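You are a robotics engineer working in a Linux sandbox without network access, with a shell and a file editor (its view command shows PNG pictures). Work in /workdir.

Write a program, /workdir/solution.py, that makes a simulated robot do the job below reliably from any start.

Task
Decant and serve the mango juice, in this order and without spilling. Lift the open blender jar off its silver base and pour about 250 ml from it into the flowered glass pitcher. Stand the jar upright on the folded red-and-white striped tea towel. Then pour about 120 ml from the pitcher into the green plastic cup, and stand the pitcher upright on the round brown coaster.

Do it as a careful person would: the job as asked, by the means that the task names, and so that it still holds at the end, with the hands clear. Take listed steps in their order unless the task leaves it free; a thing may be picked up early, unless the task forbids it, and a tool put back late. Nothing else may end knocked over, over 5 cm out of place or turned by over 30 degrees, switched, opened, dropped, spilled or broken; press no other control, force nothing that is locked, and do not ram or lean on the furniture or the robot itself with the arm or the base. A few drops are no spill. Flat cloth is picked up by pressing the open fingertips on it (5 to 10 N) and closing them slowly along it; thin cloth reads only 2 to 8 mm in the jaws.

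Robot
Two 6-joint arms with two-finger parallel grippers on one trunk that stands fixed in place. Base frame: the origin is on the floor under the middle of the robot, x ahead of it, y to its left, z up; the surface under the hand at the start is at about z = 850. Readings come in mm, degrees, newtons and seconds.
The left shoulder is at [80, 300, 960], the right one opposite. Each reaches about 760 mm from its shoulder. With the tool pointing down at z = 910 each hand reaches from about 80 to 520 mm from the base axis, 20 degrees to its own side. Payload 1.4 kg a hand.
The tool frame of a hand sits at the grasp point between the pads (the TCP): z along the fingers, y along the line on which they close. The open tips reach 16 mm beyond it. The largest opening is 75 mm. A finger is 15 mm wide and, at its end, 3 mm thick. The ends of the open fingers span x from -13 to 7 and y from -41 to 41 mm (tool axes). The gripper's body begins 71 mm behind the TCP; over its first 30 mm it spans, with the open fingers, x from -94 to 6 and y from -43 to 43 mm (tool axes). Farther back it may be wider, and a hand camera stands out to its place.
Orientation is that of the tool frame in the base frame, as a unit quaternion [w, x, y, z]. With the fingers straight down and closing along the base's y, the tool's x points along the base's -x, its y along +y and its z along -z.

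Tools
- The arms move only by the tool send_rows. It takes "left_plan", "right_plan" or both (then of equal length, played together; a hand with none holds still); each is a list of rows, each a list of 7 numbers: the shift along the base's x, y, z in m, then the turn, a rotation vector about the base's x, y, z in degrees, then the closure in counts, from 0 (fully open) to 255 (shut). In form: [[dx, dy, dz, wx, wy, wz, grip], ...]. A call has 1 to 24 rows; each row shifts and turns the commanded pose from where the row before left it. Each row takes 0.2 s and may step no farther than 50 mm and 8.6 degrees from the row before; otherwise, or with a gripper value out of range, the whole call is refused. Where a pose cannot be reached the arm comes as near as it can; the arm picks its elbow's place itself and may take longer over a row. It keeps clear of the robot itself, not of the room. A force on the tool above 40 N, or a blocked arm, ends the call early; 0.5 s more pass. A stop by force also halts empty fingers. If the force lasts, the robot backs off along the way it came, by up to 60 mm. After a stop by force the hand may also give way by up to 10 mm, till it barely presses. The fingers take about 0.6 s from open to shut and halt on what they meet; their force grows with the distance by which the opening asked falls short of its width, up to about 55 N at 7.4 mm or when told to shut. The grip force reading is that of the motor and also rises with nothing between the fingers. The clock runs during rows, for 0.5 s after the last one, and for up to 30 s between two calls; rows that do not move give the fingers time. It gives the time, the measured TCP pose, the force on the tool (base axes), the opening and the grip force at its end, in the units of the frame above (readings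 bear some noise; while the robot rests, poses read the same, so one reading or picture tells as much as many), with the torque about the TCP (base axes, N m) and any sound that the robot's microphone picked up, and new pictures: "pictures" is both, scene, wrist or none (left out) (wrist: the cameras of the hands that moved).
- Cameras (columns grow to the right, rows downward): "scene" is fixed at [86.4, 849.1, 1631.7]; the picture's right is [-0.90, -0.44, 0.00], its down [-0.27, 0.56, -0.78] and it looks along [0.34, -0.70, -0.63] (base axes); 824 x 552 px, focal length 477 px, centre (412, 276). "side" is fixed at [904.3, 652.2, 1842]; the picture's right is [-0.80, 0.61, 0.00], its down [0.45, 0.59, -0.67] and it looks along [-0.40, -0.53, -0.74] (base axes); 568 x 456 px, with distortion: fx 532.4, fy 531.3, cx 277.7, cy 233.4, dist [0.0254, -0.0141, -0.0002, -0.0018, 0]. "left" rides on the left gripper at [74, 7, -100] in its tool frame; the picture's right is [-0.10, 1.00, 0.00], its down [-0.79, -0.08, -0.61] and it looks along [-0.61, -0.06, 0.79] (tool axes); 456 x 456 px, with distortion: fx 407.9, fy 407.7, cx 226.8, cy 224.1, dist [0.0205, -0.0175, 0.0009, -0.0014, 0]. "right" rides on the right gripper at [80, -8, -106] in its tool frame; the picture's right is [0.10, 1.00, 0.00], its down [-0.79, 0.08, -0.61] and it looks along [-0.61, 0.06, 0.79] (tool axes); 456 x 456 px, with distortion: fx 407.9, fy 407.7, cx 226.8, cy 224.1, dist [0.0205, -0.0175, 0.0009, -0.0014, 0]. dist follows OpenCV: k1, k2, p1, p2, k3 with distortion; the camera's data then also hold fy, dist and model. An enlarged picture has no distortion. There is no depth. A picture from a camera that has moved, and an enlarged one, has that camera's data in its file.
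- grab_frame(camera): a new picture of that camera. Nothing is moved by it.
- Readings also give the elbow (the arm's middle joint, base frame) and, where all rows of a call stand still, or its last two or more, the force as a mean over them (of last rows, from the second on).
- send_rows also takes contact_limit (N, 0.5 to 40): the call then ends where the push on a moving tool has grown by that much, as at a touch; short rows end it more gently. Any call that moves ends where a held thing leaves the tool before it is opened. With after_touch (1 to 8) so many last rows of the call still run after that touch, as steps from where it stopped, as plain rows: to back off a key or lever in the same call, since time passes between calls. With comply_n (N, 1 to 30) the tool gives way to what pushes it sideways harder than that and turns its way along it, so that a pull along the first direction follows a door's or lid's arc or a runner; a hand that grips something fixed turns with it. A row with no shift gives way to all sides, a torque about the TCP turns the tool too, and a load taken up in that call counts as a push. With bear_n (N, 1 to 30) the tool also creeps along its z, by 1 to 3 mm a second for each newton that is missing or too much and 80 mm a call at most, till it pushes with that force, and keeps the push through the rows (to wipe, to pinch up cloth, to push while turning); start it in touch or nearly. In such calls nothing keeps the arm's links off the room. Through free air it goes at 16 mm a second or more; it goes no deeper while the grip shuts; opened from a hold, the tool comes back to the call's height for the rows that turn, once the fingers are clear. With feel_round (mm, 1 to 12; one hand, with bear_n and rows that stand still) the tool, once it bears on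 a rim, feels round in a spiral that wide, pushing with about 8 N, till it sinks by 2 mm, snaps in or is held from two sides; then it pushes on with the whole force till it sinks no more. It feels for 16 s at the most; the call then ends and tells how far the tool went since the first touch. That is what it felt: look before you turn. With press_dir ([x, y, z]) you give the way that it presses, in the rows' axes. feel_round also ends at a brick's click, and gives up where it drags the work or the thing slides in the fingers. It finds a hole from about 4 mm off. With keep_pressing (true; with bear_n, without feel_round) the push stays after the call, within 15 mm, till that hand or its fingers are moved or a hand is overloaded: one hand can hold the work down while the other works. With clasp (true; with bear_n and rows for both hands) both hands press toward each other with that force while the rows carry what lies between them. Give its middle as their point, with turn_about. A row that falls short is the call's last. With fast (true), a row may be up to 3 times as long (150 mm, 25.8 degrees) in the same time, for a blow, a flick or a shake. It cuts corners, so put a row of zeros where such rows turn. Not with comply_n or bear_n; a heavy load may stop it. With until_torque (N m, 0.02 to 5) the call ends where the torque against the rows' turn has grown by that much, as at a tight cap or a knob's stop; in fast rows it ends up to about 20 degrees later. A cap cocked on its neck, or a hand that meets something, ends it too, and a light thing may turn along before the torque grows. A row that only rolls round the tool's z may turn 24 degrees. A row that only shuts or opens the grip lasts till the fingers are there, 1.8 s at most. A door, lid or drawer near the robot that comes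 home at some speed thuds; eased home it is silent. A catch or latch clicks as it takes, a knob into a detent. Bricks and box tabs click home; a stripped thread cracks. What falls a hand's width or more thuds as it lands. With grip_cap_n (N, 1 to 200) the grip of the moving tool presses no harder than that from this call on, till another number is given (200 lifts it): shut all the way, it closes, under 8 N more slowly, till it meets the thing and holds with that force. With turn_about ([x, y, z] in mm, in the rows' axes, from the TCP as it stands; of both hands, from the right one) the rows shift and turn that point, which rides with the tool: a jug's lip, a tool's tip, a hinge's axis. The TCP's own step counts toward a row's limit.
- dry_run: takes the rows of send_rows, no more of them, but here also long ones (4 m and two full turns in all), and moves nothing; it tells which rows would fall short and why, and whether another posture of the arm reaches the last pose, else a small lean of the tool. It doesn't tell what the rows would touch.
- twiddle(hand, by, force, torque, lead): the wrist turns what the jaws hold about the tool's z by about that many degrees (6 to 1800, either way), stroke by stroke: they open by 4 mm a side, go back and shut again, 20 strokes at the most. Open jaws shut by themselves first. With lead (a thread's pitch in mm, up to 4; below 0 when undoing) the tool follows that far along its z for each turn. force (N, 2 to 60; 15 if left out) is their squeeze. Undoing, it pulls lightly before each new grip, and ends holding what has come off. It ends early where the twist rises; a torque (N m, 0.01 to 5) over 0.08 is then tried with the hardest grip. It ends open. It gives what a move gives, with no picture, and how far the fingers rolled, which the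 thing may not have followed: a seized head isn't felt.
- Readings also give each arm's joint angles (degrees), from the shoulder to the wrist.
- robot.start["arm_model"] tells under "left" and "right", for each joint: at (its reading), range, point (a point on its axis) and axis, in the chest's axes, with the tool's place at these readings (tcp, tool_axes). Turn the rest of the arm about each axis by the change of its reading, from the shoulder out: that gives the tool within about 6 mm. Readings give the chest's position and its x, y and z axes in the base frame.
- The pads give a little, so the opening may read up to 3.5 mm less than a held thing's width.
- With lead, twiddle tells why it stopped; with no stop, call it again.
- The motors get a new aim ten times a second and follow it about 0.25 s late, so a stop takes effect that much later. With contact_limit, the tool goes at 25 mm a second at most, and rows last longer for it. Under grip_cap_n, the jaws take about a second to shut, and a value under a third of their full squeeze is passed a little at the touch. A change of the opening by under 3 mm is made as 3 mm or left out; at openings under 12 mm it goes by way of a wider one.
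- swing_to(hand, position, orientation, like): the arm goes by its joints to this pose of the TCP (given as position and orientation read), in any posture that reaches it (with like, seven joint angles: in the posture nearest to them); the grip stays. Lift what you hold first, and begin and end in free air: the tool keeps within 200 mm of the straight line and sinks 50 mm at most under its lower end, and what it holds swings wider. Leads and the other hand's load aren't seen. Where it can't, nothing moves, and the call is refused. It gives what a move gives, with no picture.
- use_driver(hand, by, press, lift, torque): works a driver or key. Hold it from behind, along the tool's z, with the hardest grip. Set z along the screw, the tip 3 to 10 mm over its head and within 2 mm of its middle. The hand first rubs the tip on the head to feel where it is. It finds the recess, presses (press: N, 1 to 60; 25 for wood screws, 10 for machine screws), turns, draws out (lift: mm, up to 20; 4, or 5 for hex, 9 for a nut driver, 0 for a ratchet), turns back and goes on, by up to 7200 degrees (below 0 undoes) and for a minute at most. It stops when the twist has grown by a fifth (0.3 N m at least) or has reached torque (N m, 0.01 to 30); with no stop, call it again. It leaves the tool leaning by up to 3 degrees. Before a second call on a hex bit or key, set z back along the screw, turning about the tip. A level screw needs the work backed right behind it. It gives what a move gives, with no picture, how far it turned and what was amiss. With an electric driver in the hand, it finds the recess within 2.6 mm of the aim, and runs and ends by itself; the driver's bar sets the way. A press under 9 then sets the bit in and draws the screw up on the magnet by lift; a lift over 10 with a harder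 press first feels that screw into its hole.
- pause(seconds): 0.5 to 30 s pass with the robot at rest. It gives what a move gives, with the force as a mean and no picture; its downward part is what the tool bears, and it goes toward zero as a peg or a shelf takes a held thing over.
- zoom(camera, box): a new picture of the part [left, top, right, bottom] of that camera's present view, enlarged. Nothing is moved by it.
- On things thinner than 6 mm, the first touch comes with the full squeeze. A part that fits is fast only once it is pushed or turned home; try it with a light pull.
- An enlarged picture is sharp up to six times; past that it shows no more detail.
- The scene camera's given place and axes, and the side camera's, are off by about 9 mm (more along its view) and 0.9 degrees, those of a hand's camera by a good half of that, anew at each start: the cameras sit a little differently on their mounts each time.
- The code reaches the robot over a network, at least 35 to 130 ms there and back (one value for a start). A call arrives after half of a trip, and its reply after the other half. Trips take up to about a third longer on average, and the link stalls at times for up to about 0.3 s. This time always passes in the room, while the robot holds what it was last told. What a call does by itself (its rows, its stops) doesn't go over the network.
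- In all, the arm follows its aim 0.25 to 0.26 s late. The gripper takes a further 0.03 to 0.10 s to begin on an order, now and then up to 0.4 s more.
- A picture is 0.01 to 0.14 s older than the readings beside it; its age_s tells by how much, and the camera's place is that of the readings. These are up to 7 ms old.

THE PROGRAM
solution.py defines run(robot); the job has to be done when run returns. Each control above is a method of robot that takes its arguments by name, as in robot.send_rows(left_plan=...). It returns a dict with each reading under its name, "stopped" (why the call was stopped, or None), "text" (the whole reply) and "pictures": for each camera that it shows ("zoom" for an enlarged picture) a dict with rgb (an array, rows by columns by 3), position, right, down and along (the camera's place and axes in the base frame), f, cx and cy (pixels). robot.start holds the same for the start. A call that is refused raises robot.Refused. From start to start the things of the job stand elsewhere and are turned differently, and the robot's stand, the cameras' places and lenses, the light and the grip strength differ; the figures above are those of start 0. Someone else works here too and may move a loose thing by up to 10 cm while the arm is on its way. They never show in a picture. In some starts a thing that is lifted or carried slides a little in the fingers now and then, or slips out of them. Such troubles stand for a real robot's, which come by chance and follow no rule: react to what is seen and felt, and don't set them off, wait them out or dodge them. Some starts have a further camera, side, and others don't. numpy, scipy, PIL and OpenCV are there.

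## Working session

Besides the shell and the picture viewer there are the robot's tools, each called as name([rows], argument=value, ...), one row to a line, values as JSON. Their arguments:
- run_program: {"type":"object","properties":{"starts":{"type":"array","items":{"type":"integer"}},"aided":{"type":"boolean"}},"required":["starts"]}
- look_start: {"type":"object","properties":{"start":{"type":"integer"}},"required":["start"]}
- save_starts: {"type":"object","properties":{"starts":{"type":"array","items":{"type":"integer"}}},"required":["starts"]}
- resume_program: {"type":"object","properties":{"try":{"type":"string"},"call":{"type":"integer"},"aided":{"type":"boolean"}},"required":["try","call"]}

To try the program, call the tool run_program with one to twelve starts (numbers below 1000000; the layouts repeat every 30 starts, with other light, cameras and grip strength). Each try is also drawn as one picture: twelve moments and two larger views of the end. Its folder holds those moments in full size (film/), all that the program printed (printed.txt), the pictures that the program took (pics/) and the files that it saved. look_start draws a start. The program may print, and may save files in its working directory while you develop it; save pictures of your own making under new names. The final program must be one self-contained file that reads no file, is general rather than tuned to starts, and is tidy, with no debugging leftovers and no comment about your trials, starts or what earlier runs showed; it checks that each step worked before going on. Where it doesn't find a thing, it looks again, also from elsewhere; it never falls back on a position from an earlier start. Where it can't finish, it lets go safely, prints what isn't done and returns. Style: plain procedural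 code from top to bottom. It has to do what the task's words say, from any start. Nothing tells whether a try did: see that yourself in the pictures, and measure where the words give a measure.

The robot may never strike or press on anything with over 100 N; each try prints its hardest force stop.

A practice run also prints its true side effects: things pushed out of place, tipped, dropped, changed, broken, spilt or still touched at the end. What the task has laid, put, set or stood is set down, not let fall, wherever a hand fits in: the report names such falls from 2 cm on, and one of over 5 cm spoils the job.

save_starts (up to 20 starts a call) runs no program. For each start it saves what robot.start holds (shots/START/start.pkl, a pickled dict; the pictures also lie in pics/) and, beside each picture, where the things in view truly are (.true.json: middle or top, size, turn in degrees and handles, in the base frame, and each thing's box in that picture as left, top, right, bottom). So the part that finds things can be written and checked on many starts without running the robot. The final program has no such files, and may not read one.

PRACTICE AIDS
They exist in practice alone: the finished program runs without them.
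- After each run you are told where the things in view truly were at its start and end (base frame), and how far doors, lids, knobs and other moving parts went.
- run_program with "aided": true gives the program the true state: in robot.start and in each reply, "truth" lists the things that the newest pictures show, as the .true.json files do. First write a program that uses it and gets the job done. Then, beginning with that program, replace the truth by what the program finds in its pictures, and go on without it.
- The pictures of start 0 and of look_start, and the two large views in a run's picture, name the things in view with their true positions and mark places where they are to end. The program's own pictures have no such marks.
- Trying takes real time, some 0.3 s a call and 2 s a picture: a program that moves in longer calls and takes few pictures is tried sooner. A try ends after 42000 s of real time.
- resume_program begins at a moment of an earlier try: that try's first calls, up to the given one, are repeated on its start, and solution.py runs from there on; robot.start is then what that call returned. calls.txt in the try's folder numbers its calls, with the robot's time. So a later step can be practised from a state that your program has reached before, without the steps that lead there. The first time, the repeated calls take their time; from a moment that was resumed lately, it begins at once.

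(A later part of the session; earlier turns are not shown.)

```bash
cd /workdir; cat src/d_move.py src/e_plan.py
```

```text
# ---------------------------------------------------------------- moving a soft arm

def rows_for(hand, postures, loads):
    """Rows that command the postures, each beyond its aim by the sag and the friction."""
    arm, rows = S[hand], []
    grip = int(round(255 * (1 - arm["opening"] / 75)))
    for q, load in zip(postures, loads):
        arm["lag"] = np.clip(arm["lag"] + 8 * (q - arm["aim"]), -1, 1)
        bend = sag(hand, q, load)
        lead = (FRICTION + FRICTION_PER_SAG * np.abs(bend)) * arm["lag"]
        command = tool_at(hand, np.clip(q - S["pose"][hand] + bend + lead + arm["trim"], JOINT_LOW, JOINT_HIGH))
        step = between(arm["command"], command)
        parts = int(max(size(step[:3]) / 49, size(step[3:]) / 8.5)) + 1
        rows += [[*map(float, step / parts * [0.001, 0.001, 0.001, 1, 1, 1]), grip]] * parts
        arm.update(aim=q, load=load, command=command)
    return rows


def play(hand, postures, loads):
    """Command the postures; gives why the arm stopped, if it did."""
    arm, rows = S[hand], rows_for(hand, postures, loads)
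    for k in range(0, len(rows), 24):
        reply = S["robot"].send_rows(**{hand + "_plan": rows[k:k + 24]}, **arm["options"])
        arm["options"] = {}
        take_readings(reply)
        if reply["stopped"]:
            arm.update(aim=posture(hand), command=reading(reply, hand))
            return reply["stopped"]
    return None


def bear_again(hand, postures):
    """A stop among these postures has taken away the lead for the sag: give it back bit by bit."""
    arm, load = S[hand], S[hand]["load"]
    q = postures[np.argmin(size(postures - posture(hand) - sag(hand, posture(hand), load)))]
    for _ in range(3):
        relax(hand)
        arm.update(aim=q, command=tool_at(hand, q - S["pose"][hand]))
        if not any(play(hand, [q] * 3, [share * load] * 3) for share in (0.25, 0.5, 0.75, 1)):
            break
    relax(hand)
    rows_for(hand, [arm["aim"]], [load])


def send(hand, postures, loads):
    """Command the postures, and check that the arm went on and that it still holds its vessel."""
    arm = S[hand]
    stopped = play(hand, postures, loads)
    if arm["holds"] and not stopped and arm["squeeze"] < 10:        # the jaws have given way: shut them again
        stopped = play(hand, [arm["aim"]] * 4, [arm["load"]] * 4)
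    if arm["holds"] and arm["width"] < 0.4 * arm["gripped"]:
        raise Slipped(f"the {arm['holds']} slipped out of the {hand} hand")
    if stopped:
        if arm["holds"]:
            bear_again(hand, postures)
        raise Stopped(f"the {hand} arm was {stopped}")


def follow(hand, path, pace=1.0, load=None, rows=2):
    """Ease along a path of postures, while the load changes to the given one."""
    arm = S[hand]
    path = np.vstack([arm["aim"], path])
    tools = tool_at(hand, path)
    steps = between(tools[:-1], tools[1:])
    lengths = [size(steps[:, :3]) / 22, size(steps[:, 3:]) / 4, abs(np.diff(path, axis=0)).max(-1) / 5]
    way = np.r_[0, np.cumsum(np.max(lengths, 0) / pace + 1e-6)]
    calls = int(way[-1] / 22) + 1
    rows = max(int(way[-1] / calls) + 2, rows)
    t = np.linspace(0, 1, rows + 1)[1:]
    first, last = arm["load"], arm["load"] if load is None else load
    for k in range(calls):
        share = (k + t - 0.4 * np.sin(2 * np.pi * t) / (2 * np.pi)) / calls
        postures = np.stack([np.interp(share * way[-1], way, joint) for joint in path.T], -1)
        send(hand, postures, first + share[:, None] * (last - first))


def aimed(hand):
    return tool_at(hand, S[hand]["aim"])


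def slide(hand, tools, **how):
    """Move the tool through the given poses on straight lines."""
    corners = np.concatenate([aimed(hand)[None], tools.reshape(-1, 4, 4)])
    line = np.concatenate([blend(A, B, 7)[1:] for A, B in zip(corners, corners[1:])])
    follow(hand, joints_for(hand, line), **how)


def go(hand, path):
    follow(hand, path, 0.9 if S[hand]["holds"] else 1.4)


def travel(hand, T):
    """Take the tool to the pose T, round whatever is in the way."""
    go(hand, route(hand, joints_for(hand, T)))


def settle(hand, mm=1.5):
    """Trim the command until the arm is where it aims."""
    arm = S[hand]
    for _ in range(3):
        off = between(located(hand), aimed(hand))
        if size(off[:3]) < mm and size(off[3:]) < 0.4 * mm:
            return
        arm["trim"] = np.clip(arm["trim"] + 0.7 * (arm["aim"] - posture(hand)), -6, 6)
        follow(hand, arm["aim"])


def relax(hand):
    """Aim at where the arm is, so that it pushes no more than its load needs."""
    S[hand].update(aim=posture(hand), trim=np.zeros(6), lag=np.zeros(6))


def set_jaws(hand, opening):
    S[hand]["opening"] = opening
    follow(hand, S[hand]["aim"], rows=5)


def wait(seconds):
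    take_readings(S["robot"].pause(seconds=seconds))
# ---------------------------------------------------------------- room to move

ROOMY = 9.0         # room is counted in degrees to a joint limit, or in units of 2.5 mm of gap
TIGHT = 1.5
FIRST_LIFT = 22.0
CARRY_HEIGHT = COUNTER + 150
# From which x on unknown things may stand how high: before the survey, and after it.
UNSURVEYED = ([230, 330, 600, 680], [0, 225, 225, 390])
SURVEYED = ([510, 580], [0, 125])
# Random detours: how wide, how many, and how much room the best may lack.  Narrow ones vary the best so far.
SEARCH_ROUNDS = ((0, 0, 1), (0.5, 60, 2), (1, 150, 2.5), (0.5, 100, 3), (1.8, 300, 3.5), (0.6, 200, 4), (0.3, 200, 6))


def cones_of(poses):
    """The cones (x, y, z0, z1, r0, r1) that cover the given standing things."""
    rows = [[*carry(T, [[x, 0, 0]])[0, :2], T[2, 3] + z0, T[2, 3] + z1, r0, r1]
            for name, T in poses.items() for x, z0, z1, r0, r1 in BULK[name.split()[0]]]
    return np.array(rows).reshape(-1, 6)


def standing(*without):
    """The poses of all known things that no hand holds."""
    return {name: located(name) for name in S["found"]
            if name not in without and not S["parent"][name]}


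def gap(points, radii, poses):
    """The least distance from balls (..., n, 3) to the given standing things."""
    least = np.full(points.shape[:-2], 500.0)
    for x, y, z0, z1, r0, r1 in cones_of(poses):
        z = points[..., 2]
        side = np.hypot(points[..., 0] - x, points[..., 1] - y) - np.interp(z, [z0, z1], [r0, r1])
        end = np.maximum(z - z1, z0 - z)
        d = np.hypot(np.maximum(side, 0), np.maximum(end, 0)) + np.minimum(np.maximum(side, end), 0)
        least = np.minimum(least, (d - radii).min(-1))
    return least


def ball_gap(points, radii, centres, others):
    d = (points ** 2).sum(-1)[..., None] + (centres ** 2).sum(-1) - 2 * points @ centres.T
    return ((np.sqrt(np.maximum(d, 0)) - others).min(-1) - radii).min(-1)


def moving_balls(hand, q, name=None, grasp=None):
    """Balls round an arm in the postures q, and round what it holds."""
    centres, radii = arm_balls(hand, q)
    if name is None:
        return centres, radii
    points = carry(tool_at(hand, q) @ inv(grasp), skin(name))
    return np.concatenate([centres, points], -2), np.r_[radii, np.full(points.shape[-2], 3.0)]


def holding(hand):
    """What a hand holds and the tool's pose in that thing's frame, or two times None."""
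    name = S[hand]["holds"]
    return (name, inv(S["pose"][name])) if name else (None, None)


def rest_pose(hand):
    return shift(290, 430 * HANDS[hand], 1230) @ pointing(15 * HANDS[hand], 35)


def room(hand, q, poses, name=None, grasp=None, load=NO_LOAD, avoid=None):
    """The room of an arm in the postures q among standing things and the balls to avoid, or the resting arm."""
    centres, radii = moving_balls(hand, q, name, grasp)
    arm = len(arm_balls(hand, np.zeros(6))[1])
    avoid = avoid or arm_balls(OTHER[hand], joints_for(OTHER[hand], rest_pose(OTHER[hand])))
    clear = np.minimum(gap(centres, radii, poses), (centres[..., :arm, 2] - radii[:arm]).min(-1) - COUNTER)
    return np.minimum(joint_room(hand, q, load), np.minimum(clear, ball_gap(centres, radii, *avoid) - 10) / 2.5)


def headroom(hand, q):
    """The room of an arm over the height up to which things may stand that are not known."""
    centres, radii = arm_balls(hand, q)
    reach, heights = S["clutter"]
    return (centres[..., 2] - radii - COUNTER - np.interp(centres[..., 0] + radii, reach, heights)).min(-1) / 2.5


def other_arm(hand):
    other = OTHER[hand]
    return moving_balls(other, S[other]["aim"], *holding(other))


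def shortfall(free, enough):
    """How much room each path lacks at its worst; near its ends it needs no more than it has there."""
    t = np.linspace(0, 1, free.shape[1])
    wanted = np.minimum(enough, np.minimum(free[0, 0] + 20 * t, free[0, -1] + 20 * (1 - t)))
    return np.maximum(wanted - free, 0).max(-1)


def way_off_blender(hand):
    """Postures that raise the held jar over the blender's collar and draw it toward the arm."""
    rise = max(top_of("blender")[2] + 6 - foot_height("jar"), 0) * UP
    inward = 60 * unit((ARM_ROOT * [1, HANDS[hand], 1] - place(located(hand))) * [1, 1, 0])
    corners = np.array([0 * UP, rise, rise + 0.2 * inward + 6 * UP, rise + inward + 24 * UP])
    return joints_for(hand, shift(*along(corners)[0].T) @ aimed(hand))


def route(hand, goal):
    """Postures that lead round all obstacles to the posture goal; a held vessel stays upright."""
    name, grasp = holding(hand)
    first = way_off_blender(hand) if name == "jar" and on_blender() else S[hand]["aim"][None]
    start, rng = first[-1], S["random"]
    tall, flat = standing(*FLAT), {thing: T for thing, T in standing().items() if thing in FLAT}
    t = np.linspace(0, 1, 37)
    bumps = np.stack([np.interp(t, [0, 1 / 3, 2 / 3], [0, 1, 0]), np.interp(t, [1 / 3, 2 / 3, 1], [0, 1, 0])], -1)
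    kept = np.zeros((1, 2, 6))
    for width, count, tolerance in SEARCH_ROUNDS:
        knots = (rng.normal(size=(count, 2, 6)) * 0.6 + rng.normal(size=(count, 1, 6))) * width
        knots = np.vstack([kept, knots + kept * (width < 0.9)])
        detours = bumps @ knots
        if name:
            A, B = tool_at(hand, np.stack([start, goal])) @ inv(grasp)
            vessel = nudge(A, t[:, None] * between(A, B) + detours * [50, 50, 40, 0, 0, 12])
            q = joints_for(hand, vessel @ grasp)
        else:
            q = start + t[:, None] * (goal - start) + detours * [16, 18, 18, 20, 16, 10]
        lack = np.max([shortfall(room(hand, q, tall, name, grasp, S[hand]["load"], other_arm(hand)), ROOMY),
                       shortfall(gap(*moving_balls(hand, q, name, grasp), flat) / 2.5, ROOMY / 2),
                       shortfall(headroom(hand, q), 0)], 0)
        if name:
            lowest = min(A[2, 3], B[2, 3], CARRY_HEIGHT) - 5
            lack = np.maximum(lack, (lowest - vessel[..., 2, 3].min(-1)) / 2.5)
        best = np.argmin(size(np.diff(q, axis=1)).sum(-1) + 100 * lack)
        if lack[best] < tolerance:
            return np.vstack([first[:-1], q[best]])
        kept = knots[best][None]
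    raise GiveUp(f"no free way for the {hand} arm")


# ---------------------------------------------------------------- choosing grasps and poses

YAWS = np.arange(-180, 180, 7.5)


def by_rim(grasp):
    return bool(grasp[2, 3] > 190)


def way_in(grasp):
    """Tool poses that lead to a grasp: from behind a handle, or from above the rim."""
    share = np.linspace(1, 0, 5)
    if by_rim(grasp):
        return shift(z=45 * share) @ grasp
    back = -62 * unit(grasp[:3, 2] * [1, 1, 0])
    return shift(back[0] * share, back[1] * share, 14 * share) @ grasp


def way_out(grasp):
    """The way back from a grasp; the fingers dip, which lifts the camera off the counter."""
    dip = max(np.degrees(np.arcsin(grasp[2, 2])) + 8, 0)
    return way_in(grasp)[::-1] @ turn("y", np.linspace(0, dip, 5))


def pick_room(hand, name, poses, grasp, around, lift):
    """The room for taking a vessel that stands at any of the poses."""
    free = room(hand, joints_for(hand, poses[..., None, :, :] @ way_in(grasp)[::2]), around).min(-1)
    raised = shift(z=np.array([0, lift])) @ poses[..., None, :, :] @ grasp
    loaded = joint_room(hand, joints_for(hand, raised), load_of(name, grasp)).min(-1)
    return np.minimum(free, loaded)


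def leaning(held, planned, share):
    """A vessel on the edge of its foot, leaning so as to make up for a share of its slide in the jaws."""
    up = held[:3, :3] @ planned[2, :3]
    edge = -FOOT * unit(up * [1, 1, 0])
    lean = np.degrees(np.arccos(min(up[2], 1))) * unit(np.cross(up, UP))
    return nudge(shift(*edge), np.multiply.outer(share, np.r_[0, 0, 0, lean])) @ shift(*-edge)


def eased(held, planned, share):
    """The tool's pose at such a leaning vessel, in the frame in which that would stand upright."""
    return leaning(held, planned, share) @ held


def way_down(name, held, planned, share):
    """Tool poses that let a leaning vessel turn in the jaws till it stands on its foot."""
    leans = leaning(held, planned, share * np.linspace(1, 0, 5))
    pinch = place(leans @ held @ shift(z=-DEPTH[name]))
    return shift(*(pinch - pinch[0]).T) @ leans[0] @ held


def pour_tools(name, mouth, yaw, tilts, held, planned):
    """The tool's poses for pouring; the nearer upright, the more the vessel may lean."""
    return pouring(name, mouth, yaw, tilts) @ eased(held, planned, np.clip(1 - tilts / 55, 0, 1))


def pour_room(hand, name, grasp, planned, mouth, around):
    """For each of YAWS, the room for tilting a vessel over a mouth."""
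    tilts = np.array([0, 25, 50, 65, 75, 85, POUR_PATH[name][-1, 0]])
    q = joints_for(hand, pour_tools(name, mouth, YAWS[:, None], tilts, grasp, planned))
    free = joint_room(hand, q).min(-1)
    near = free > 0
    free[near] = room(hand, q[near], around, name, grasp, load_of(name, grasp, 30)).min(-1)
    return free


def stand_room(hand, name, held, planned, share, spot, around):
    """For each of YAWS, the room for standing a vessel on a spot and drawing the hand off."""
    down, way = upright(spot, YAWS[:, None]), way_down(name, held, planned, share)
    q = joints_for(hand, shift(z=np.array([0, 60, CARRY_HEIGHT - spot[2]])) @ down @ way[0])
    free = np.minimum(room(hand, q, around, name, held), joint_room(hand, q, load_of(name, held)) + 10)
    leaving = room(hand, joints_for(hand, down @ way_out(way[-1])[::4]), around)
    return np.minimum(free.min(-1), leaving.min(-1)) + 1


def best_yaw(free, near):
    """The one of YAWS with enough room that is the least turn away from the yaw near."""
    turned = np.abs((YAWS - near + 180) % 360 - 180)
    k = np.argmax(np.minimum(free, 2 * ROOMY) - turned / 30)
    if free[k] < -2:
        raise GiveUp("the place is out of reach or too crowded")
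    return YAWS[k]


def on_blender():
    return size(place(located("jar") - located("blender"))[:2]) < 50


def lift_of(name):
    return FIRST_LIFT if name == "jar" and on_blender() else CARRY_HEIGHT - COUNTER


def around_later(name):
    """The things that will stand round a vessel when its turn comes."""
    around = standing(name, *FLAT)
    if name == "pitcher" and on_blender():
        around["jar"] = upright(top_of("towel"), 90)
    return around


def serving_options(name, into, onto):
    """Each (hand, grasp, room for the pour and for standing the vessel down afterwards)."""
    around, options = around_later(name), []
    for hand in HANDS:
        for grasp in handle_grasps(name):
            free = stand_room(hand, name, grasp, grasp, 0, top_of(onto), around).max()
            if free > 0 and into:
                free = min(free, pour_room(hand, name, grasp, grasp, top_of(into), around).max())
            options.append((hand, grasp, free))
    return options


def grasp_rooms(name, poses, options, ignore=()):
    """The room of each option (first axis) for a vessel that stands at each of the poses."""
    around = {k: T for k, T in around_later(name).items() if k not in ignore}
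    return np.array([np.minimum(free, pick_room(hand, name, poses, grasp, around, lift_of(name)))
                     if free > 0 else np.full(poses.shape[:-2], free - 50.0)
                     for hand, grasp, free in options])


def liking(options):
    """Better is a nearly level grasp that turns the spout toward the other hand's camera."""
    return np.array([-4 * abs(grasp[2, 2] + 0.1) - 3 * (grasp[1, 2] * HANDS[hand] > 0)
                     for hand, grasp, _ in options])


def choose_grasp(name, options, ignore=()):
    """The hand and the handle grasp with the most room, and that room."""
    free = grasp_rooms(name, located(name), options, ignore)
    k = np.argmax(np.minimum(free, 1.6 * ROOMY) + liking(options))
    return options[k][0], options[k][1], free[k]


def choose_shift(options, keep_clear):
    """How to move the pitcher by its rim: its handle within easy reach, clear of some balls."""
    now = located("pitcher")
    dx, dy, dyaw = grid([0, -40, -80, -120], [-60, 0, 60], np.arange(-105, 106, 15))
    moves = np.stack([dx, dy, 0 * dx, 0 * dx, 0 * dx, dyaw], -1)
    ways = nudge(now, moves[:, None] * np.linspace(0, 1, 6)[:, None])
    around = standing("pitcher")
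    clear = gap(carry(ways, skin("pitcher")), 0.0, around)
    clear = np.minimum(clear[:, -1], clear[:, 1:].min(-1) + 10) / 2.5
    on_counter = ways[:, -1, 0, 3] > min(place(located(k))[0] for k in ("cup", "coaster")) + 40
    gain = (np.minimum(grasp_rooms("pitcher", ways[:, -1], options), ROOMY) + liking(options)[:, None]).max(0)
    if keep_clear is not None:
        beside = gap(carry(inv(ways[:, -1]), keep_clear[0]), keep_clear[1], {"pitcher": np.eye(4)})
        gain = np.minimum(gain, beside / 2.5)
    gain = np.where(on_counter | (dx == 0), gain, -99) - np.hypot(dx, dy) / 80 - np.abs(dyaw) / 60
    best = (-np.inf,)
    for hand in HANDS:
        for grasp in rim_grasps():
            start = pick_room(hand, "pitcher", now, grasp, around, 20)
            if start < TIGHT:
                continue
            q = joints_for(hand, shift(z=15) @ ways @ grasp)
            free = room(hand, q, around, load=load_of("pitcher", grasp)).min(-1)
            free = np.minimum(np.minimum(free, start), clear)
            score = gain + 2 * np.minimum(free - 0.7 * ROOMY, 0) - 12 * grasp[2, 2]
            score[free < TIGHT] = -np.inf
            if score.max() > best[0]:
                best = (score.max(), hand, grasp, ways[np.argmax(score), -1])
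    if len(best) == 1:
        raise GiveUp("the pitcher is out of reach")
    return best[1:]


def swept(hand, tools, name=None, grasp=None):
    """The balls that an arm passes through in the given tool poses."""
    centres, radii = moving_balls(hand, joints_for(hand, tools), name, grasp)
    return centres.reshape(-1, 3), np.tile(radii, len(tools))
```

```bash
cd /workdir; cat src/f_view.py src/g_tell.py
```

```text
# ---------------------------------------------------------------- pictures and viewpoints

# The inner and the outer edge of a finger as its camera sees them, y counted outward from the pad.
FINGER_EDGES = (np.array([(-1.8, 0.3, 17.7), (-15.5, 0.1, 3), (-33.8, 1.2, -18.1), (-52, 2.4, -38)]),
                np.array([(6.1, 2, 19.8), (6.2, 7.2, -10.7), (7.4, 24.2, -54.9)]))
PALM = np.array([[8, -70, -62], [8, 70, -62], [8, 70, -95], [8, -70, -95]])


def finger_edges(side, width):
    return [(edge + [0, width / 2, 0]) * [1, side, 1] for edge in FINGER_EDGES]


def project(view, points):
    """Pixels of points given in the camera's frame."""
    return points[..., :2] / np.maximum(points[..., 2:], 1) * view["f"] + [view["cx"], view["cy"]]


def own_fingers(view, hand, width):
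    """A mask of where a hand hides the view of its own camera."""
    mask = np.zeros(view["size"][::-1], np.uint8)
    parts = [PALM]
    for side in (1, -1):
        inner, outer = finger_edges(side, width)
        parts.append(np.vstack([inner, inner[-1] - [30, 0, 36], outer[-1] - [0, 0, 25], outer[::-1]]))
    for part in parts:
        cv2.fillPoly(mask, [project(view, carry(inv(S["pose"][hand + " camera"]), part)).astype(np.int32)], 1)
    return mask


def screen_of(name, T):
    z, radii = np.array(SCREEN[name], float).T
    return carry(T, z[:, None] * UP), radii


def blockers(*without):
    """Balls round the arms and the things that may hide something from a camera."""
    arms = [arm_balls(hand, posture(hand)) for hand in HANDS if hand not in without]
    things = [screen_of(name, located(name)) for name in S["found"] if name in SCREEN and name not in without]
    return together((np.zeros((0, 3)), []), *arms, *things)


def hidden(eye, points, balls):
    """Which points (n, 3) lie behind a ball as seen from each eye (..., 3)."""
    rays, offsets = points - eye[..., None, :], balls[0] - eye[..., None, :]
    along = unit(rays) @ np.swapaxes(offsets, -1, -2)
    aside = (offsets ** 2).sum(-1)[..., None, :] - along ** 2
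    return ((aside < balls[1] ** 2) & (along > 0) & (along < size(rays)[..., None] - balls[1] / 2)).any(-1)


def in_sight(camera, poses, points, balls):
    """Which points a camera would see from each of the poses."""
    lens = S["lens"][camera]
    local = carry(inv(poses), points)
    pixels = project(lens, local).astype(int)
    seen = (local[..., 2] > 50) & (pixels > 12).all(-1) & (pixels < lens["size"] - 12).all(-1)
    if camera in HANDS:
        pixels = np.clip(pixels, 0, lens["size"] - 1)
        seen &= own_fingers(lens, camera, 75)[pixels[..., 1], pixels[..., 0]] == 0
    return seen & ~hidden(place(poses), points, balls)


def viewpoints(hand, points, elevation, distance, balls, avoid):
    """The best few tool poses from which a hand's camera sees the points past the balls."""
    rng, root = S["random"], ARM_ROOT * [1, HANDS[hand], 1]
    trials = rng.uniform([0, -520, -40, -125, -20, -18], [600, 520, 560, 125, 12, 18], (24000, 6))
    for step in (30, 15, 8):
        eyes = root + trials[:, :3]
        ray = points.mean(0) - eyes
        rise = np.degrees(np.arcsin(-unit(ray)[:, 2]))
        cameras = (upright(eyes, np.degrees(np.arctan2(ray[:, 1], ray[:, 0]))) @ turn("y", 90 + rise)
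                   @ turn("z", 90 + trials[:, 3]) @ turn("x", trials[:, 4]) @ turn("y", trials[:, 5]))
        tools = cameras @ inv(S["pose"][hand + " camera"])
        q = joints_for(hand, tools)
        score = -abs(rise - elevation) / 40 - 0.8 * np.log(size(ray) / distance) ** 2
        score -= size(q - S[hand]["aim"]) / 1500 + size(trials[:, 4:] + [6, 0]) / 150
        wrist = carry(tools, WRIST_IN_TOOL[None])[:, 0] - root
        free = (joint_room(hand, q) > 5) & (headroom(hand, q) > 0) & (size(wrist[:, :2]) > 130) & (wrist[:, 0] > 0)
        keep = np.zeros(0, int)
        for part in np.array_split(np.flatnonzero(free)[np.argsort(-score[free])], 1 + free.sum() // 75):
            if len(keep) < 500:
                keep = np.r_[keep, part[room(hand, q[part], standing(), avoid=(avoid[0], avoid[1] + 20)) > 5]]
        keep = keep[np.argsort(-score[keep] - 2.5 * in_sight(hand, cameras[keep], points, balls).mean(-1))][:40]
        kept = trials[keep]
        trials = np.repeat(kept, 30, 0) + rng.normal(size=(30 * len(kept), 6)) * step * [1, 1, 1, 0.6, 0.15, 0.15]
        trials = np.vstack([kept, trials])
    return tools[keep[::7]]


def snap(camera, points=None, margin=30.0):
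    """A picture from a camera, enlarged round the given points; None if they are out of view."""
    lens = S["lens"][camera]
    low, high = np.zeros(2), lens["size"]
    if points is not None:
        local = carry(inv(located(camera + " camera")), points)
        pixels = project(lens, local)
        pad = margin * lens["f"] / max(local[:, 2].mean(), 50)
        low, high = np.clip([pixels.min(0) - pad, pixels.max(0) + pad], 0, lens["size"])
        if (high - low).min() < 25:
            return None
    reply = S["robot"].zoom(camera=camera, box=[int(v) for v in (*low, *high)])
    view = reply["pictures"]["zoom"]
    doubt(camera + " camera", spread(0.2, 0.015) * (camera not in HANDS))
    return dict(view, camera=camera, size=np.array(view["rgb"].shape[1::-1]), read=S["read"], old=False,
                widths={hand: S[hand]["width"] for hand in HANDS})


def outline_of(*names):
    return np.concatenate([carry(located(name), skin(name)) for name in names])


def fixed_cameras():
    return [camera for camera in S["lens"] if camera not in HANDS]


def pictures(cameras, *names, margin=100.0):
    """Pictures of the things from those of the cameras that have some of them in sight."""
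    points = outline_of(*names)
    views = [snap(camera, points, margin) for camera in cameras
             if in_sight(camera, located(camera + " camera"), points, blockers(camera, *names)).mean() > 0.04]
    return [view for view in views if view]




# ---------------------------------------------------------------- measuring the juice

# For each vessel: the colour channel that red is held against, and a clear step of that tint.
TINT = {"jar": (2, 0.2), "pitcher": (2, 0.04), "cup": (1, 0.2)}
# Circles (radius, z): the cup is seen into through its mouth, the pitcher under its refracting neck.
WINDOW = {"cup": (34, 100), "pitcher": (48, 139)}
LEVEL_ERROR = {"jar": 1.2, "pitcher": 0.8, "cup": 1.2}
CLEAR = 0.3


def level_in(view, name):
    """The height of the juice's edge on a vessel's far wall, how clear it is, and the lowest height in view."""
    T = seen_from(view["camera"] + " camera", name)[0]
    eye, up = place(inv(T)), unit(located(name)[2, :3])
    levels = np.arange(INSIDE[name][0][1], 0.8 * HEIGHT[name], 0.25)[:, None]
    a = np.arctan2(-eye[1], -eye[0]) + np.radians(np.linspace(-55, 55, 45))
    out, z = np.stack([np.cos(a), np.sin(a), 0 * a], -1), levels + 0 * a
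    for _ in range(2):
        z = levels - inner_radius(name, np.maximum(z, levels[0])) * (out @ up) / up[2]
    wall = out * inner_radius(name, np.maximum(z, levels[0]))[..., None] + z[..., None] * UP
    pixels = (project(view, carry(T, wall)) - 0.5).astype(np.float32)
    rgb = cv2.GaussianBlur(view["rgb"].astype(np.float32), (0, 0), 1) / S["lens"][view["camera"]]["white"]
    other, step = TINT[name]
    tint = (rgb[..., 0] - rgb[..., other]) / (rgb[..., 0] + rgb[..., other] + 0.05)
    tint[covered_in(view, name, size(eye))] = np.nan
    tint = cv2.remap(tint.astype(np.float32), pixels, None, cv2.INTER_LINEAR, borderValue=np.nan)
    if name in WINDOW:
        r, top = WINDOW[name]
        crossing = wall + (eye - wall) * (top - wall[..., 2:]) / np.maximum(eye[2] - wall[..., 2:], 1)
        tint[((size(crossing[..., :2]) < r) & (eye[2] > top)) != (name == "cup")] = np.nan
    drop = cv2.filter2D(tint, -1, np.r_[np.ones(8), 0, -np.ones(8)][:, None] / 8)
    count = np.isfinite(drop).sum(1)
    clear = np.nansum(np.tanh(drop / step), 1) / np.maximum(count, 16)
    clear[count < 8] = 0
    k = np.argmax(clear)
    near = slice(max(k - 8, 0), k + 9)
    weight = np.maximum(clear[near] - 0.6 * clear[k], 1e-9)
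    return np.average(levels[near, 0], weights=weight), clear[k], levels[np.argmax(np.r_[count[:-1], 12] >= 12), 0]


def juice_in(name, views):
    """The juice in a vessel, as (volume, error) from each picture that shows its level."""
    found = []
    for view in through(views):
        ray = unit(place(located(view["camera"] + " camera") - located(name)))
        level, clear, lowest = level_in(view, name)
        if clear > CLEAR and level > lowest + 1:
            error = (LEVEL_ERROR[name] / np.sqrt(1 - ray[2] ** 2)) / min(2 * clear, 1)
            found.append((volume_under(name, level), volume_under(name, level + error) - volume_under(name, level)))
    return found
```

```bash
cd /workdir; sed -n 1,330p src/h_task.py
```

```text
# ---------------------------------------------------------------- looking round

def rest(hand):
    if size(place(located(hand) - rest_pose(hand))) > 40:
        travel(hand, rest_pose(hand))


def raise_arms():
    """Lift both hands straight up out of the things, then draw them back."""
    for hand in HANDS:
        check_fingers(hand)
        x, y, z = place(located(hand))
        pitches, path = np.arange(90, 15, -5), []
        for height in np.linspace(z + 40, COUNTER + 290, 6):
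            tools = shift(x, y, height) @ pointing(0, pitches)
            wanted = np.interp(height, [COUNTER + 130, COUNTER + 290], [90, 45])
            fit = np.minimum(joint_room(hand, joints_for(hand, tools)), 4) - np.abs(pitches - wanted) / 50
            path.append(tools[np.argmax(fit)])
        slide(hand, np.array(path + [rest_pose(hand)]), pace=1.4)
        check_fingers(hand)


def move_to_look(hand, points, elevation, distance, balls, avoid=None):
    """Bring an empty hand's camera to where it sees the points; tells whether it could."""
    avoid = together(other_arm(hand), avoid) if avoid else other_arm(hand)
    for tool in viewpoints(hand, points, elevation, distance, balls, avoid):
        try:
            path = route(hand, joints_for(hand, tool))
        except GiveUp:
            continue
        S[hand]["opening"] = 75.0
        go(hand, path)
        return True
    return False


def free_hands(name):
    """The empty hands, the one nearest to a thing first."""
    hands = [hand for hand in HANDS if not S[hand]["holds"]]
    return sorted(hands, key=lambda hand: -HANDS[hand] * place(located(name))[1])


def close_look(hand, name, elevation):
    """Pictures of a standing thing from a hand that is brought near it, and from the fixed cameras."""
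    move_to_look(hand, outline_of(name), elevation, 350, blockers(hand, name))
    return pictures(fixed_cameras() + [hand], name)


def inspect(name, first=None):
    """Make sure where a standing thing is, from one place after another."""
    hands = sorted(free_hands(name), key=lambda hand: hand != first)
    for elevation in (20 if name == "jar" else 35, 55):
        for hand in hands:
            if recognised(name, close_look(hand, name, elevation)):
                return hand
            rest(hand)
    raise GiveUp(f"cannot see the {name}")


def sweep(bands, elevation):
    """Pictures of the counter's front and of its back from each hand, for these distances to its side."""
    views = []
    for hand, side in HANDS.items():
        for xs, zs, rise in (([360, 520, 680], [30], elevation), ([720, 820], [160, 340], elevation - 35)):
            for y in bands:
                points = np.stack(grid(xs, side * y + np.array([-150, 0, 150]), COUNTER + np.array(zs)), -1)
                if move_to_look(hand, points, rise, 490, blockers(hand)):
                    views.append(snap(hand))
            bands = bands[::-1]
        rest(hand)
    return views


def find_things(views):
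    """Find those things of the job that are not known yet; tells whether all are known then."""
    names = ("cup", "jar", "pitcher", "coaster", "towel")
    for name in names:
        found = [] if name in S["found"] else candidates(name, views, WORKTOP, COUNTER + JAR_SEAT * (name == "jar"))
        if found and found[0][0] > 1.4 * SURE:
            pin(name, found[0][1], views)
    return len(S["found"]) == len(names)


def survey():
    """Find the things of the job and the tumblers that stand among them."""
    tiles = [np.stack(grid([340, 820], [y - 190, y + 190], [COUNTER, COUNTER + 230]), -1) for y in (-560, -190, 190, 540)]
    views = [view for camera in fixed_cameras() for tile in tiles if (view := snap(camera, tile, 10))]
    for bands, elevation in (([400, 120], 50), ([600, 260, -40], 65), ([500, 180], 38)):
        views += sweep(bands, elevation)
        if find_things(views):
            break
    else:
        raise GiveUp("cannot find all the things; found: " + ", ".join(S["found"]))
    S["found"].append("blender")
    believe("blender", shift(z=-JAR_SEAT) @ located("jar"), standing_spread(5, 1))
    for name in ("jar", "pitcher"):
        close = []
        for elevation, hand in [(elevation, hand) for elevation in (25, 50) for hand in free_hands(name)]:
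            close += close_look(hand, name, elevation)
            rest(hand)
            if find_handle(name, close):
                break
        else:
            raise GiveUp(f"cannot see the handle of the {name}")
        views += close
        if name == "jar":
            weigh_jar(close)
    believe("blender", shift(z=-JAR_SEAT) @ located("jar"), standing_spread(5, 1))
    hand = free_hands("cup")[0]
    move_to_look(hand, outline_of("cup") + [110, 0, 0], 45, 420, blockers(hand))
    views.append(snap(hand))
    rest(hand)
    for k, (score, point) in enumerate(candidates("glass", views, WORKTOP, COUNTER)):
        if score > 7 and gap(point[None] + 60 * UP, 0.0, standing()) > 25:
            pin(f"glass {k}", point, views)
    S["clutter"] = SURVEYED


def weigh_jar(views):
    """Tell from the pictures how much juice the jar holds; it must be enough for the job."""
    found = [(volume, error) for volume, error in juice_in("jar", views) if volume > JAR_POUR]
    if found:
        volumes, errors = np.array(found).T
        usual = abs(volumes - np.median(volumes)) <= np.median(abs(volumes - np.median(volumes))) + 20
        S["juice"]["jar"] = np.average(volumes[usual], weights=errors[usual] ** -2)


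def moved(name, before, mm=20.0):
    off = between(before, located(name))
    return size(off[:3]) > mm or (name in HANDLE and size(off[3:]) > 0.6 * mm)


def slid_by(hand, grasp):
    """The degrees by which a held vessel has turned in the jaws since it was held at this grasp."""
    return size(between(holding(hand)[1], grasp)[3:])


def approach(hand, T, name):
    """Travel to the pose T by a standing thing; False if that moves on the way, or what is held slides."""
    before, (vessel, held) = located(name), holding(hand)
    path = route(hand, joints_for(hand, T))
    far = np.flatnonzero(size(place(tool_at(hand, path) - T)) > 130)
    if len(far) > 4:
        go(hand, path[:far[-1] + 1])
        look(fixed_cameras() + list(HANDS), name, *[vessel] * bool(vessel))
        if moved(name, before) or (vessel and slid_by(hand, held) > SLID):
            return False
        path = path[far[-1] + 1:]
    go(hand, path)
    return True


# ---------------------------------------------------------------- taking and leaving a vessel

JAW_GAP = 42.0      # the opening for going round a handle or a rim
SLID = 9.0          # a turn in the jaws after which the way is planned anew
ASKEW = {"jar": 22.0, "pitcher": 14.0}      # and one after which the vessel is gripped anew before pouring
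SWUNG = 24.0        # and one after which it is gripped anew in any case
STANDS_ON = {"jar": "towel", "pitcher": "coaster"}
OFF_CENTRE = {"towel": 35.0, "coaster": 22.0}       # how far from the middle it may stand


def reach_grasp(hand, name, grasp):
    """Guide the open jaws round a grasp by the hand's camera; False if the vessel is not there."""
    planned, way = located(name), way_in(grasp)
    S[hand]["opening"] = 75.0
    if not approach(hand, planned @ way[0], name):
        return False
    check = 2 if by_rim(grasp) else 0       # from higher up, the hand's camera sees too little of a rim
    for step, stop in enumerate((0, 0, 2, 4)):
        if stop == 2:
            set_jaws(hand, JAW_GAP)
        slide(hand, located(name) @ way[max(stop - 1, 0):stop + 1], pace=0.45)
        settle(hand)
        seen = look([hand] + fixed_cameras() * (step == 0 or by_rim(grasp)), name)
        if (step == check and not seen) or moved(name, planned, 35):
            slide(hand, planned @ way[stop::-1], pace=0.5)
            return False
    slide(hand, located(name) @ grasp, pace=0.3)
    settle(hand)
    return True


def draw_off(hand, grasp):
    """Open the jaws and take them back from a grasp."""
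    relax(hand)
    S[hand].update(holds=None, load=NO_LOAD, options={"grip_cap_n": 200})
    set_jaws(hand, JAW_GAP)
    slide(hand, located(hand) @ inv(grasp) @ way_out(grasp), pace=0.45)


def check_hold(hand):
    """See how the vessel sits in the hand, if need be from close by with the other one."""
    name, other = S[hand]["holds"], OTHER[hand]
    if look([hand] + fixed_cameras() + [other], name):
        return
    for elevation in (20, 50):
        move_to_look(other, outline_of(name), elevation, 480, blockers(other, name))
        seen = look([other, hand] + fixed_cameras(), name)
        rest(other)
        if seen:
            return
    raise GiveUp(f"cannot see the {name} in the hand")


def grip_and_lift(hand, name, grasp, height):
    """Shut the jaws, take over the vessel's weight bit by bit and raise it; False if they hold nothing."""
    arm = S[hand]
    set_jaws(hand, 0.0)
    if not 1.5 < arm["width"] < 24:
        draw_off(hand, grasp)
        return False
    relax(hand)
    arm.update(holds=name, gripped=arm["width"], grasp=grasp, taken=located(name))
    hang(name, hand)
    doubt(name, grip_spread(name, 3, 2))
    look([hand], name)
    for share in (0.35, 0.6, 0.8, 1):
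        slide(hand, shift(z=1.5) @ aimed(hand), load=share * load_of(name, holding(hand)[1]), rows=4)
    slide(hand, shift(z=height - 3) @ aimed(hand), pace=0.2)
    doubt(name, grip_spread(name, 3, 2))
    check_hold(hand)
    return True


def let_go(hand, spot, share):
    """Lower the held vessel till the spot bears it, right it if it leans, and draw the open hand off."""
    arm = S[hand]
    (name, held), load = holding(hand), arm["load"]
    way = way_down(name, held, arm["grasp"], share)
    down = upright(spot, yaw_of(located(hand) @ inv(way[0])))
    slide(hand, shift(z=-6) @ down @ way[0], pace=0.15)
    for part in (0.65, 0.3, 0):
        follow(hand, arm["aim"], load=part * load, rows=4)
    if foot_height(name) < spot[2] + 25 and tilt_of(located(name)) > 10:
        arm["options"] = {"grip_cap_n": 12}
        slide(hand, down @ way, pace=0.15)
        S["pose"][name] = inv(way[-1])
        doubt(name, grip_spread(name, *SLIDE))
        look([hand] + fixed_cameras(), name)
    if foot_height(name) > spot[2] + 25 or tilt_of(located(name)) > 20:
        arm["options"] = {"grip_cap_n": 200}
        slide(hand, shift(z=50) @ down @ way[0], pace=0.15, load=load)
        raise Stopped(f"the {name} does not come down on its place")
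    T = located(name)
    believe(name, upright([*place(T)[:2], spot[2]], yaw_of(T)), standing_spread(10, 8) + spread([0, 0, 2], 0))
    draw_off(hand, way[-1])


def regain(name):
    """After a slip, take the hand away and find the vessel; it must have stayed upright."""
    hand = S["parent"][name]
    T, taken = located(name), S[hand]["taken"]
    z = taken[2, 3] if size(place(T - taken)[:2]) < 60 else COUNTER + 5
    believe(name, upright([*place(T)[:2], z], yaw_of(T)), spread([12, 12, 4], [2, 2, 8]))
    draw_off(hand, S[hand]["grasp"])
    inspect(name, hand)


def shift_pitcher(options, keep_clear):
    """Take the pitcher by its rim, and turn and shift it just over the counter."""
    hand, grasp, goal = choose_shift(options, keep_clear)
    rest(OTHER[hand])
    if reach_grasp(hand, "pitcher", grasp):
        start = located("pitcher")
        if grip_and_lift(hand, "pitcher", grasp, 14):
            slide(hand, shift(z=16) @ blend(start, goal, 6) @ holding(hand)[1], pace=0.5)
            check_hold(hand)
            let_go(hand, place(goal), 0)
    inspect("pitcher", hand)


def ready_pitcher(into):
    """See to it that the pitcher's handle can be reached and that it leaves room for the jar."""
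    options, keep_clear = serving_options("pitcher", into, "coaster"), None
    if on_blender():
        hand, grasp, _ = choose_grasp("jar", serving_options("jar", "pitcher", "towel"), ["pitcher"])
        keep_clear = swept(hand, located("jar") @ way_in(grasp))
    for wanted in (5.5, 4, 3, TIGHT) if keep_clear else (TIGHT, TIGHT, 0):
        beside = gap(*keep_clear, {"pitcher": located("pitcher")}) / 2.5 if keep_clear else ROOMY
        if min(choose_grasp("pitcher", options)[2], beside) >= wanted:
            return
        shift_pitcher(options, keep_clear)


def look_round():
    """Check by the fixed cameras where the loose things stand."""
    for name in ("pitcher", "cup", "coaster", "towel"):
        if not S["parent"][name] and size(place(located(name) - located("jar"))[:2]) > 50:
            look(fixed_cameras(), name)


def pick_up(name, into, onto):
    """Take a vessel by its handle and lift it a little."""
    for _ in range(5):
        look_round()
        ready_pitcher(into if name == "pitcher" else "cup")
        hand, grasp, free = choose_grasp(name, serving_options(name, into, onto))
        if free < -3:
            raise GiveUp(f"the handle of the {name} is out of reach")
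        rest(OTHER[hand])
        before = located(name)
        if inspect(name, hand) != hand or moved(name, before):
            rest(OTHER[hand])
            hand, grasp, _ = choose_grasp(name, serving_options(name, into, onto))
        if reach_grasp(hand, name, grasp) and grip_and_lift(hand, name, grasp, FIRST_LIFT):
            return
    raise GiveUp(f"could not grip the {name}")


def raise_clear(hand):
    """Bring the held vessel up to the height at which it is carried."""
    rise = CARRY_HEIGHT - place(located(S[hand]["holds"]))[2]
    if rise > 40:
        slide(hand, shift(z=rise) @ aimed(hand), pace=0.45)
        check_hold(hand)


def leeway(hand):
    """The shares of its slide by which the held vessel may lean; one that has swung far stays as it hangs."""
    swung = tilt_of(leaning(holding(hand)[1], S[hand]["grasp"], 1)) > SWUNG
    return np.ones(1) if swung else np.linspace(0, 1, 9)


def standing_plan(hand, spot):
    """The yaw for standing a vessel down, and the share by which it must lean for the arm to have room."""
    (name, held), planned = holding(hand), S[hand]["grasp"]
    for share in leeway(hand):
```

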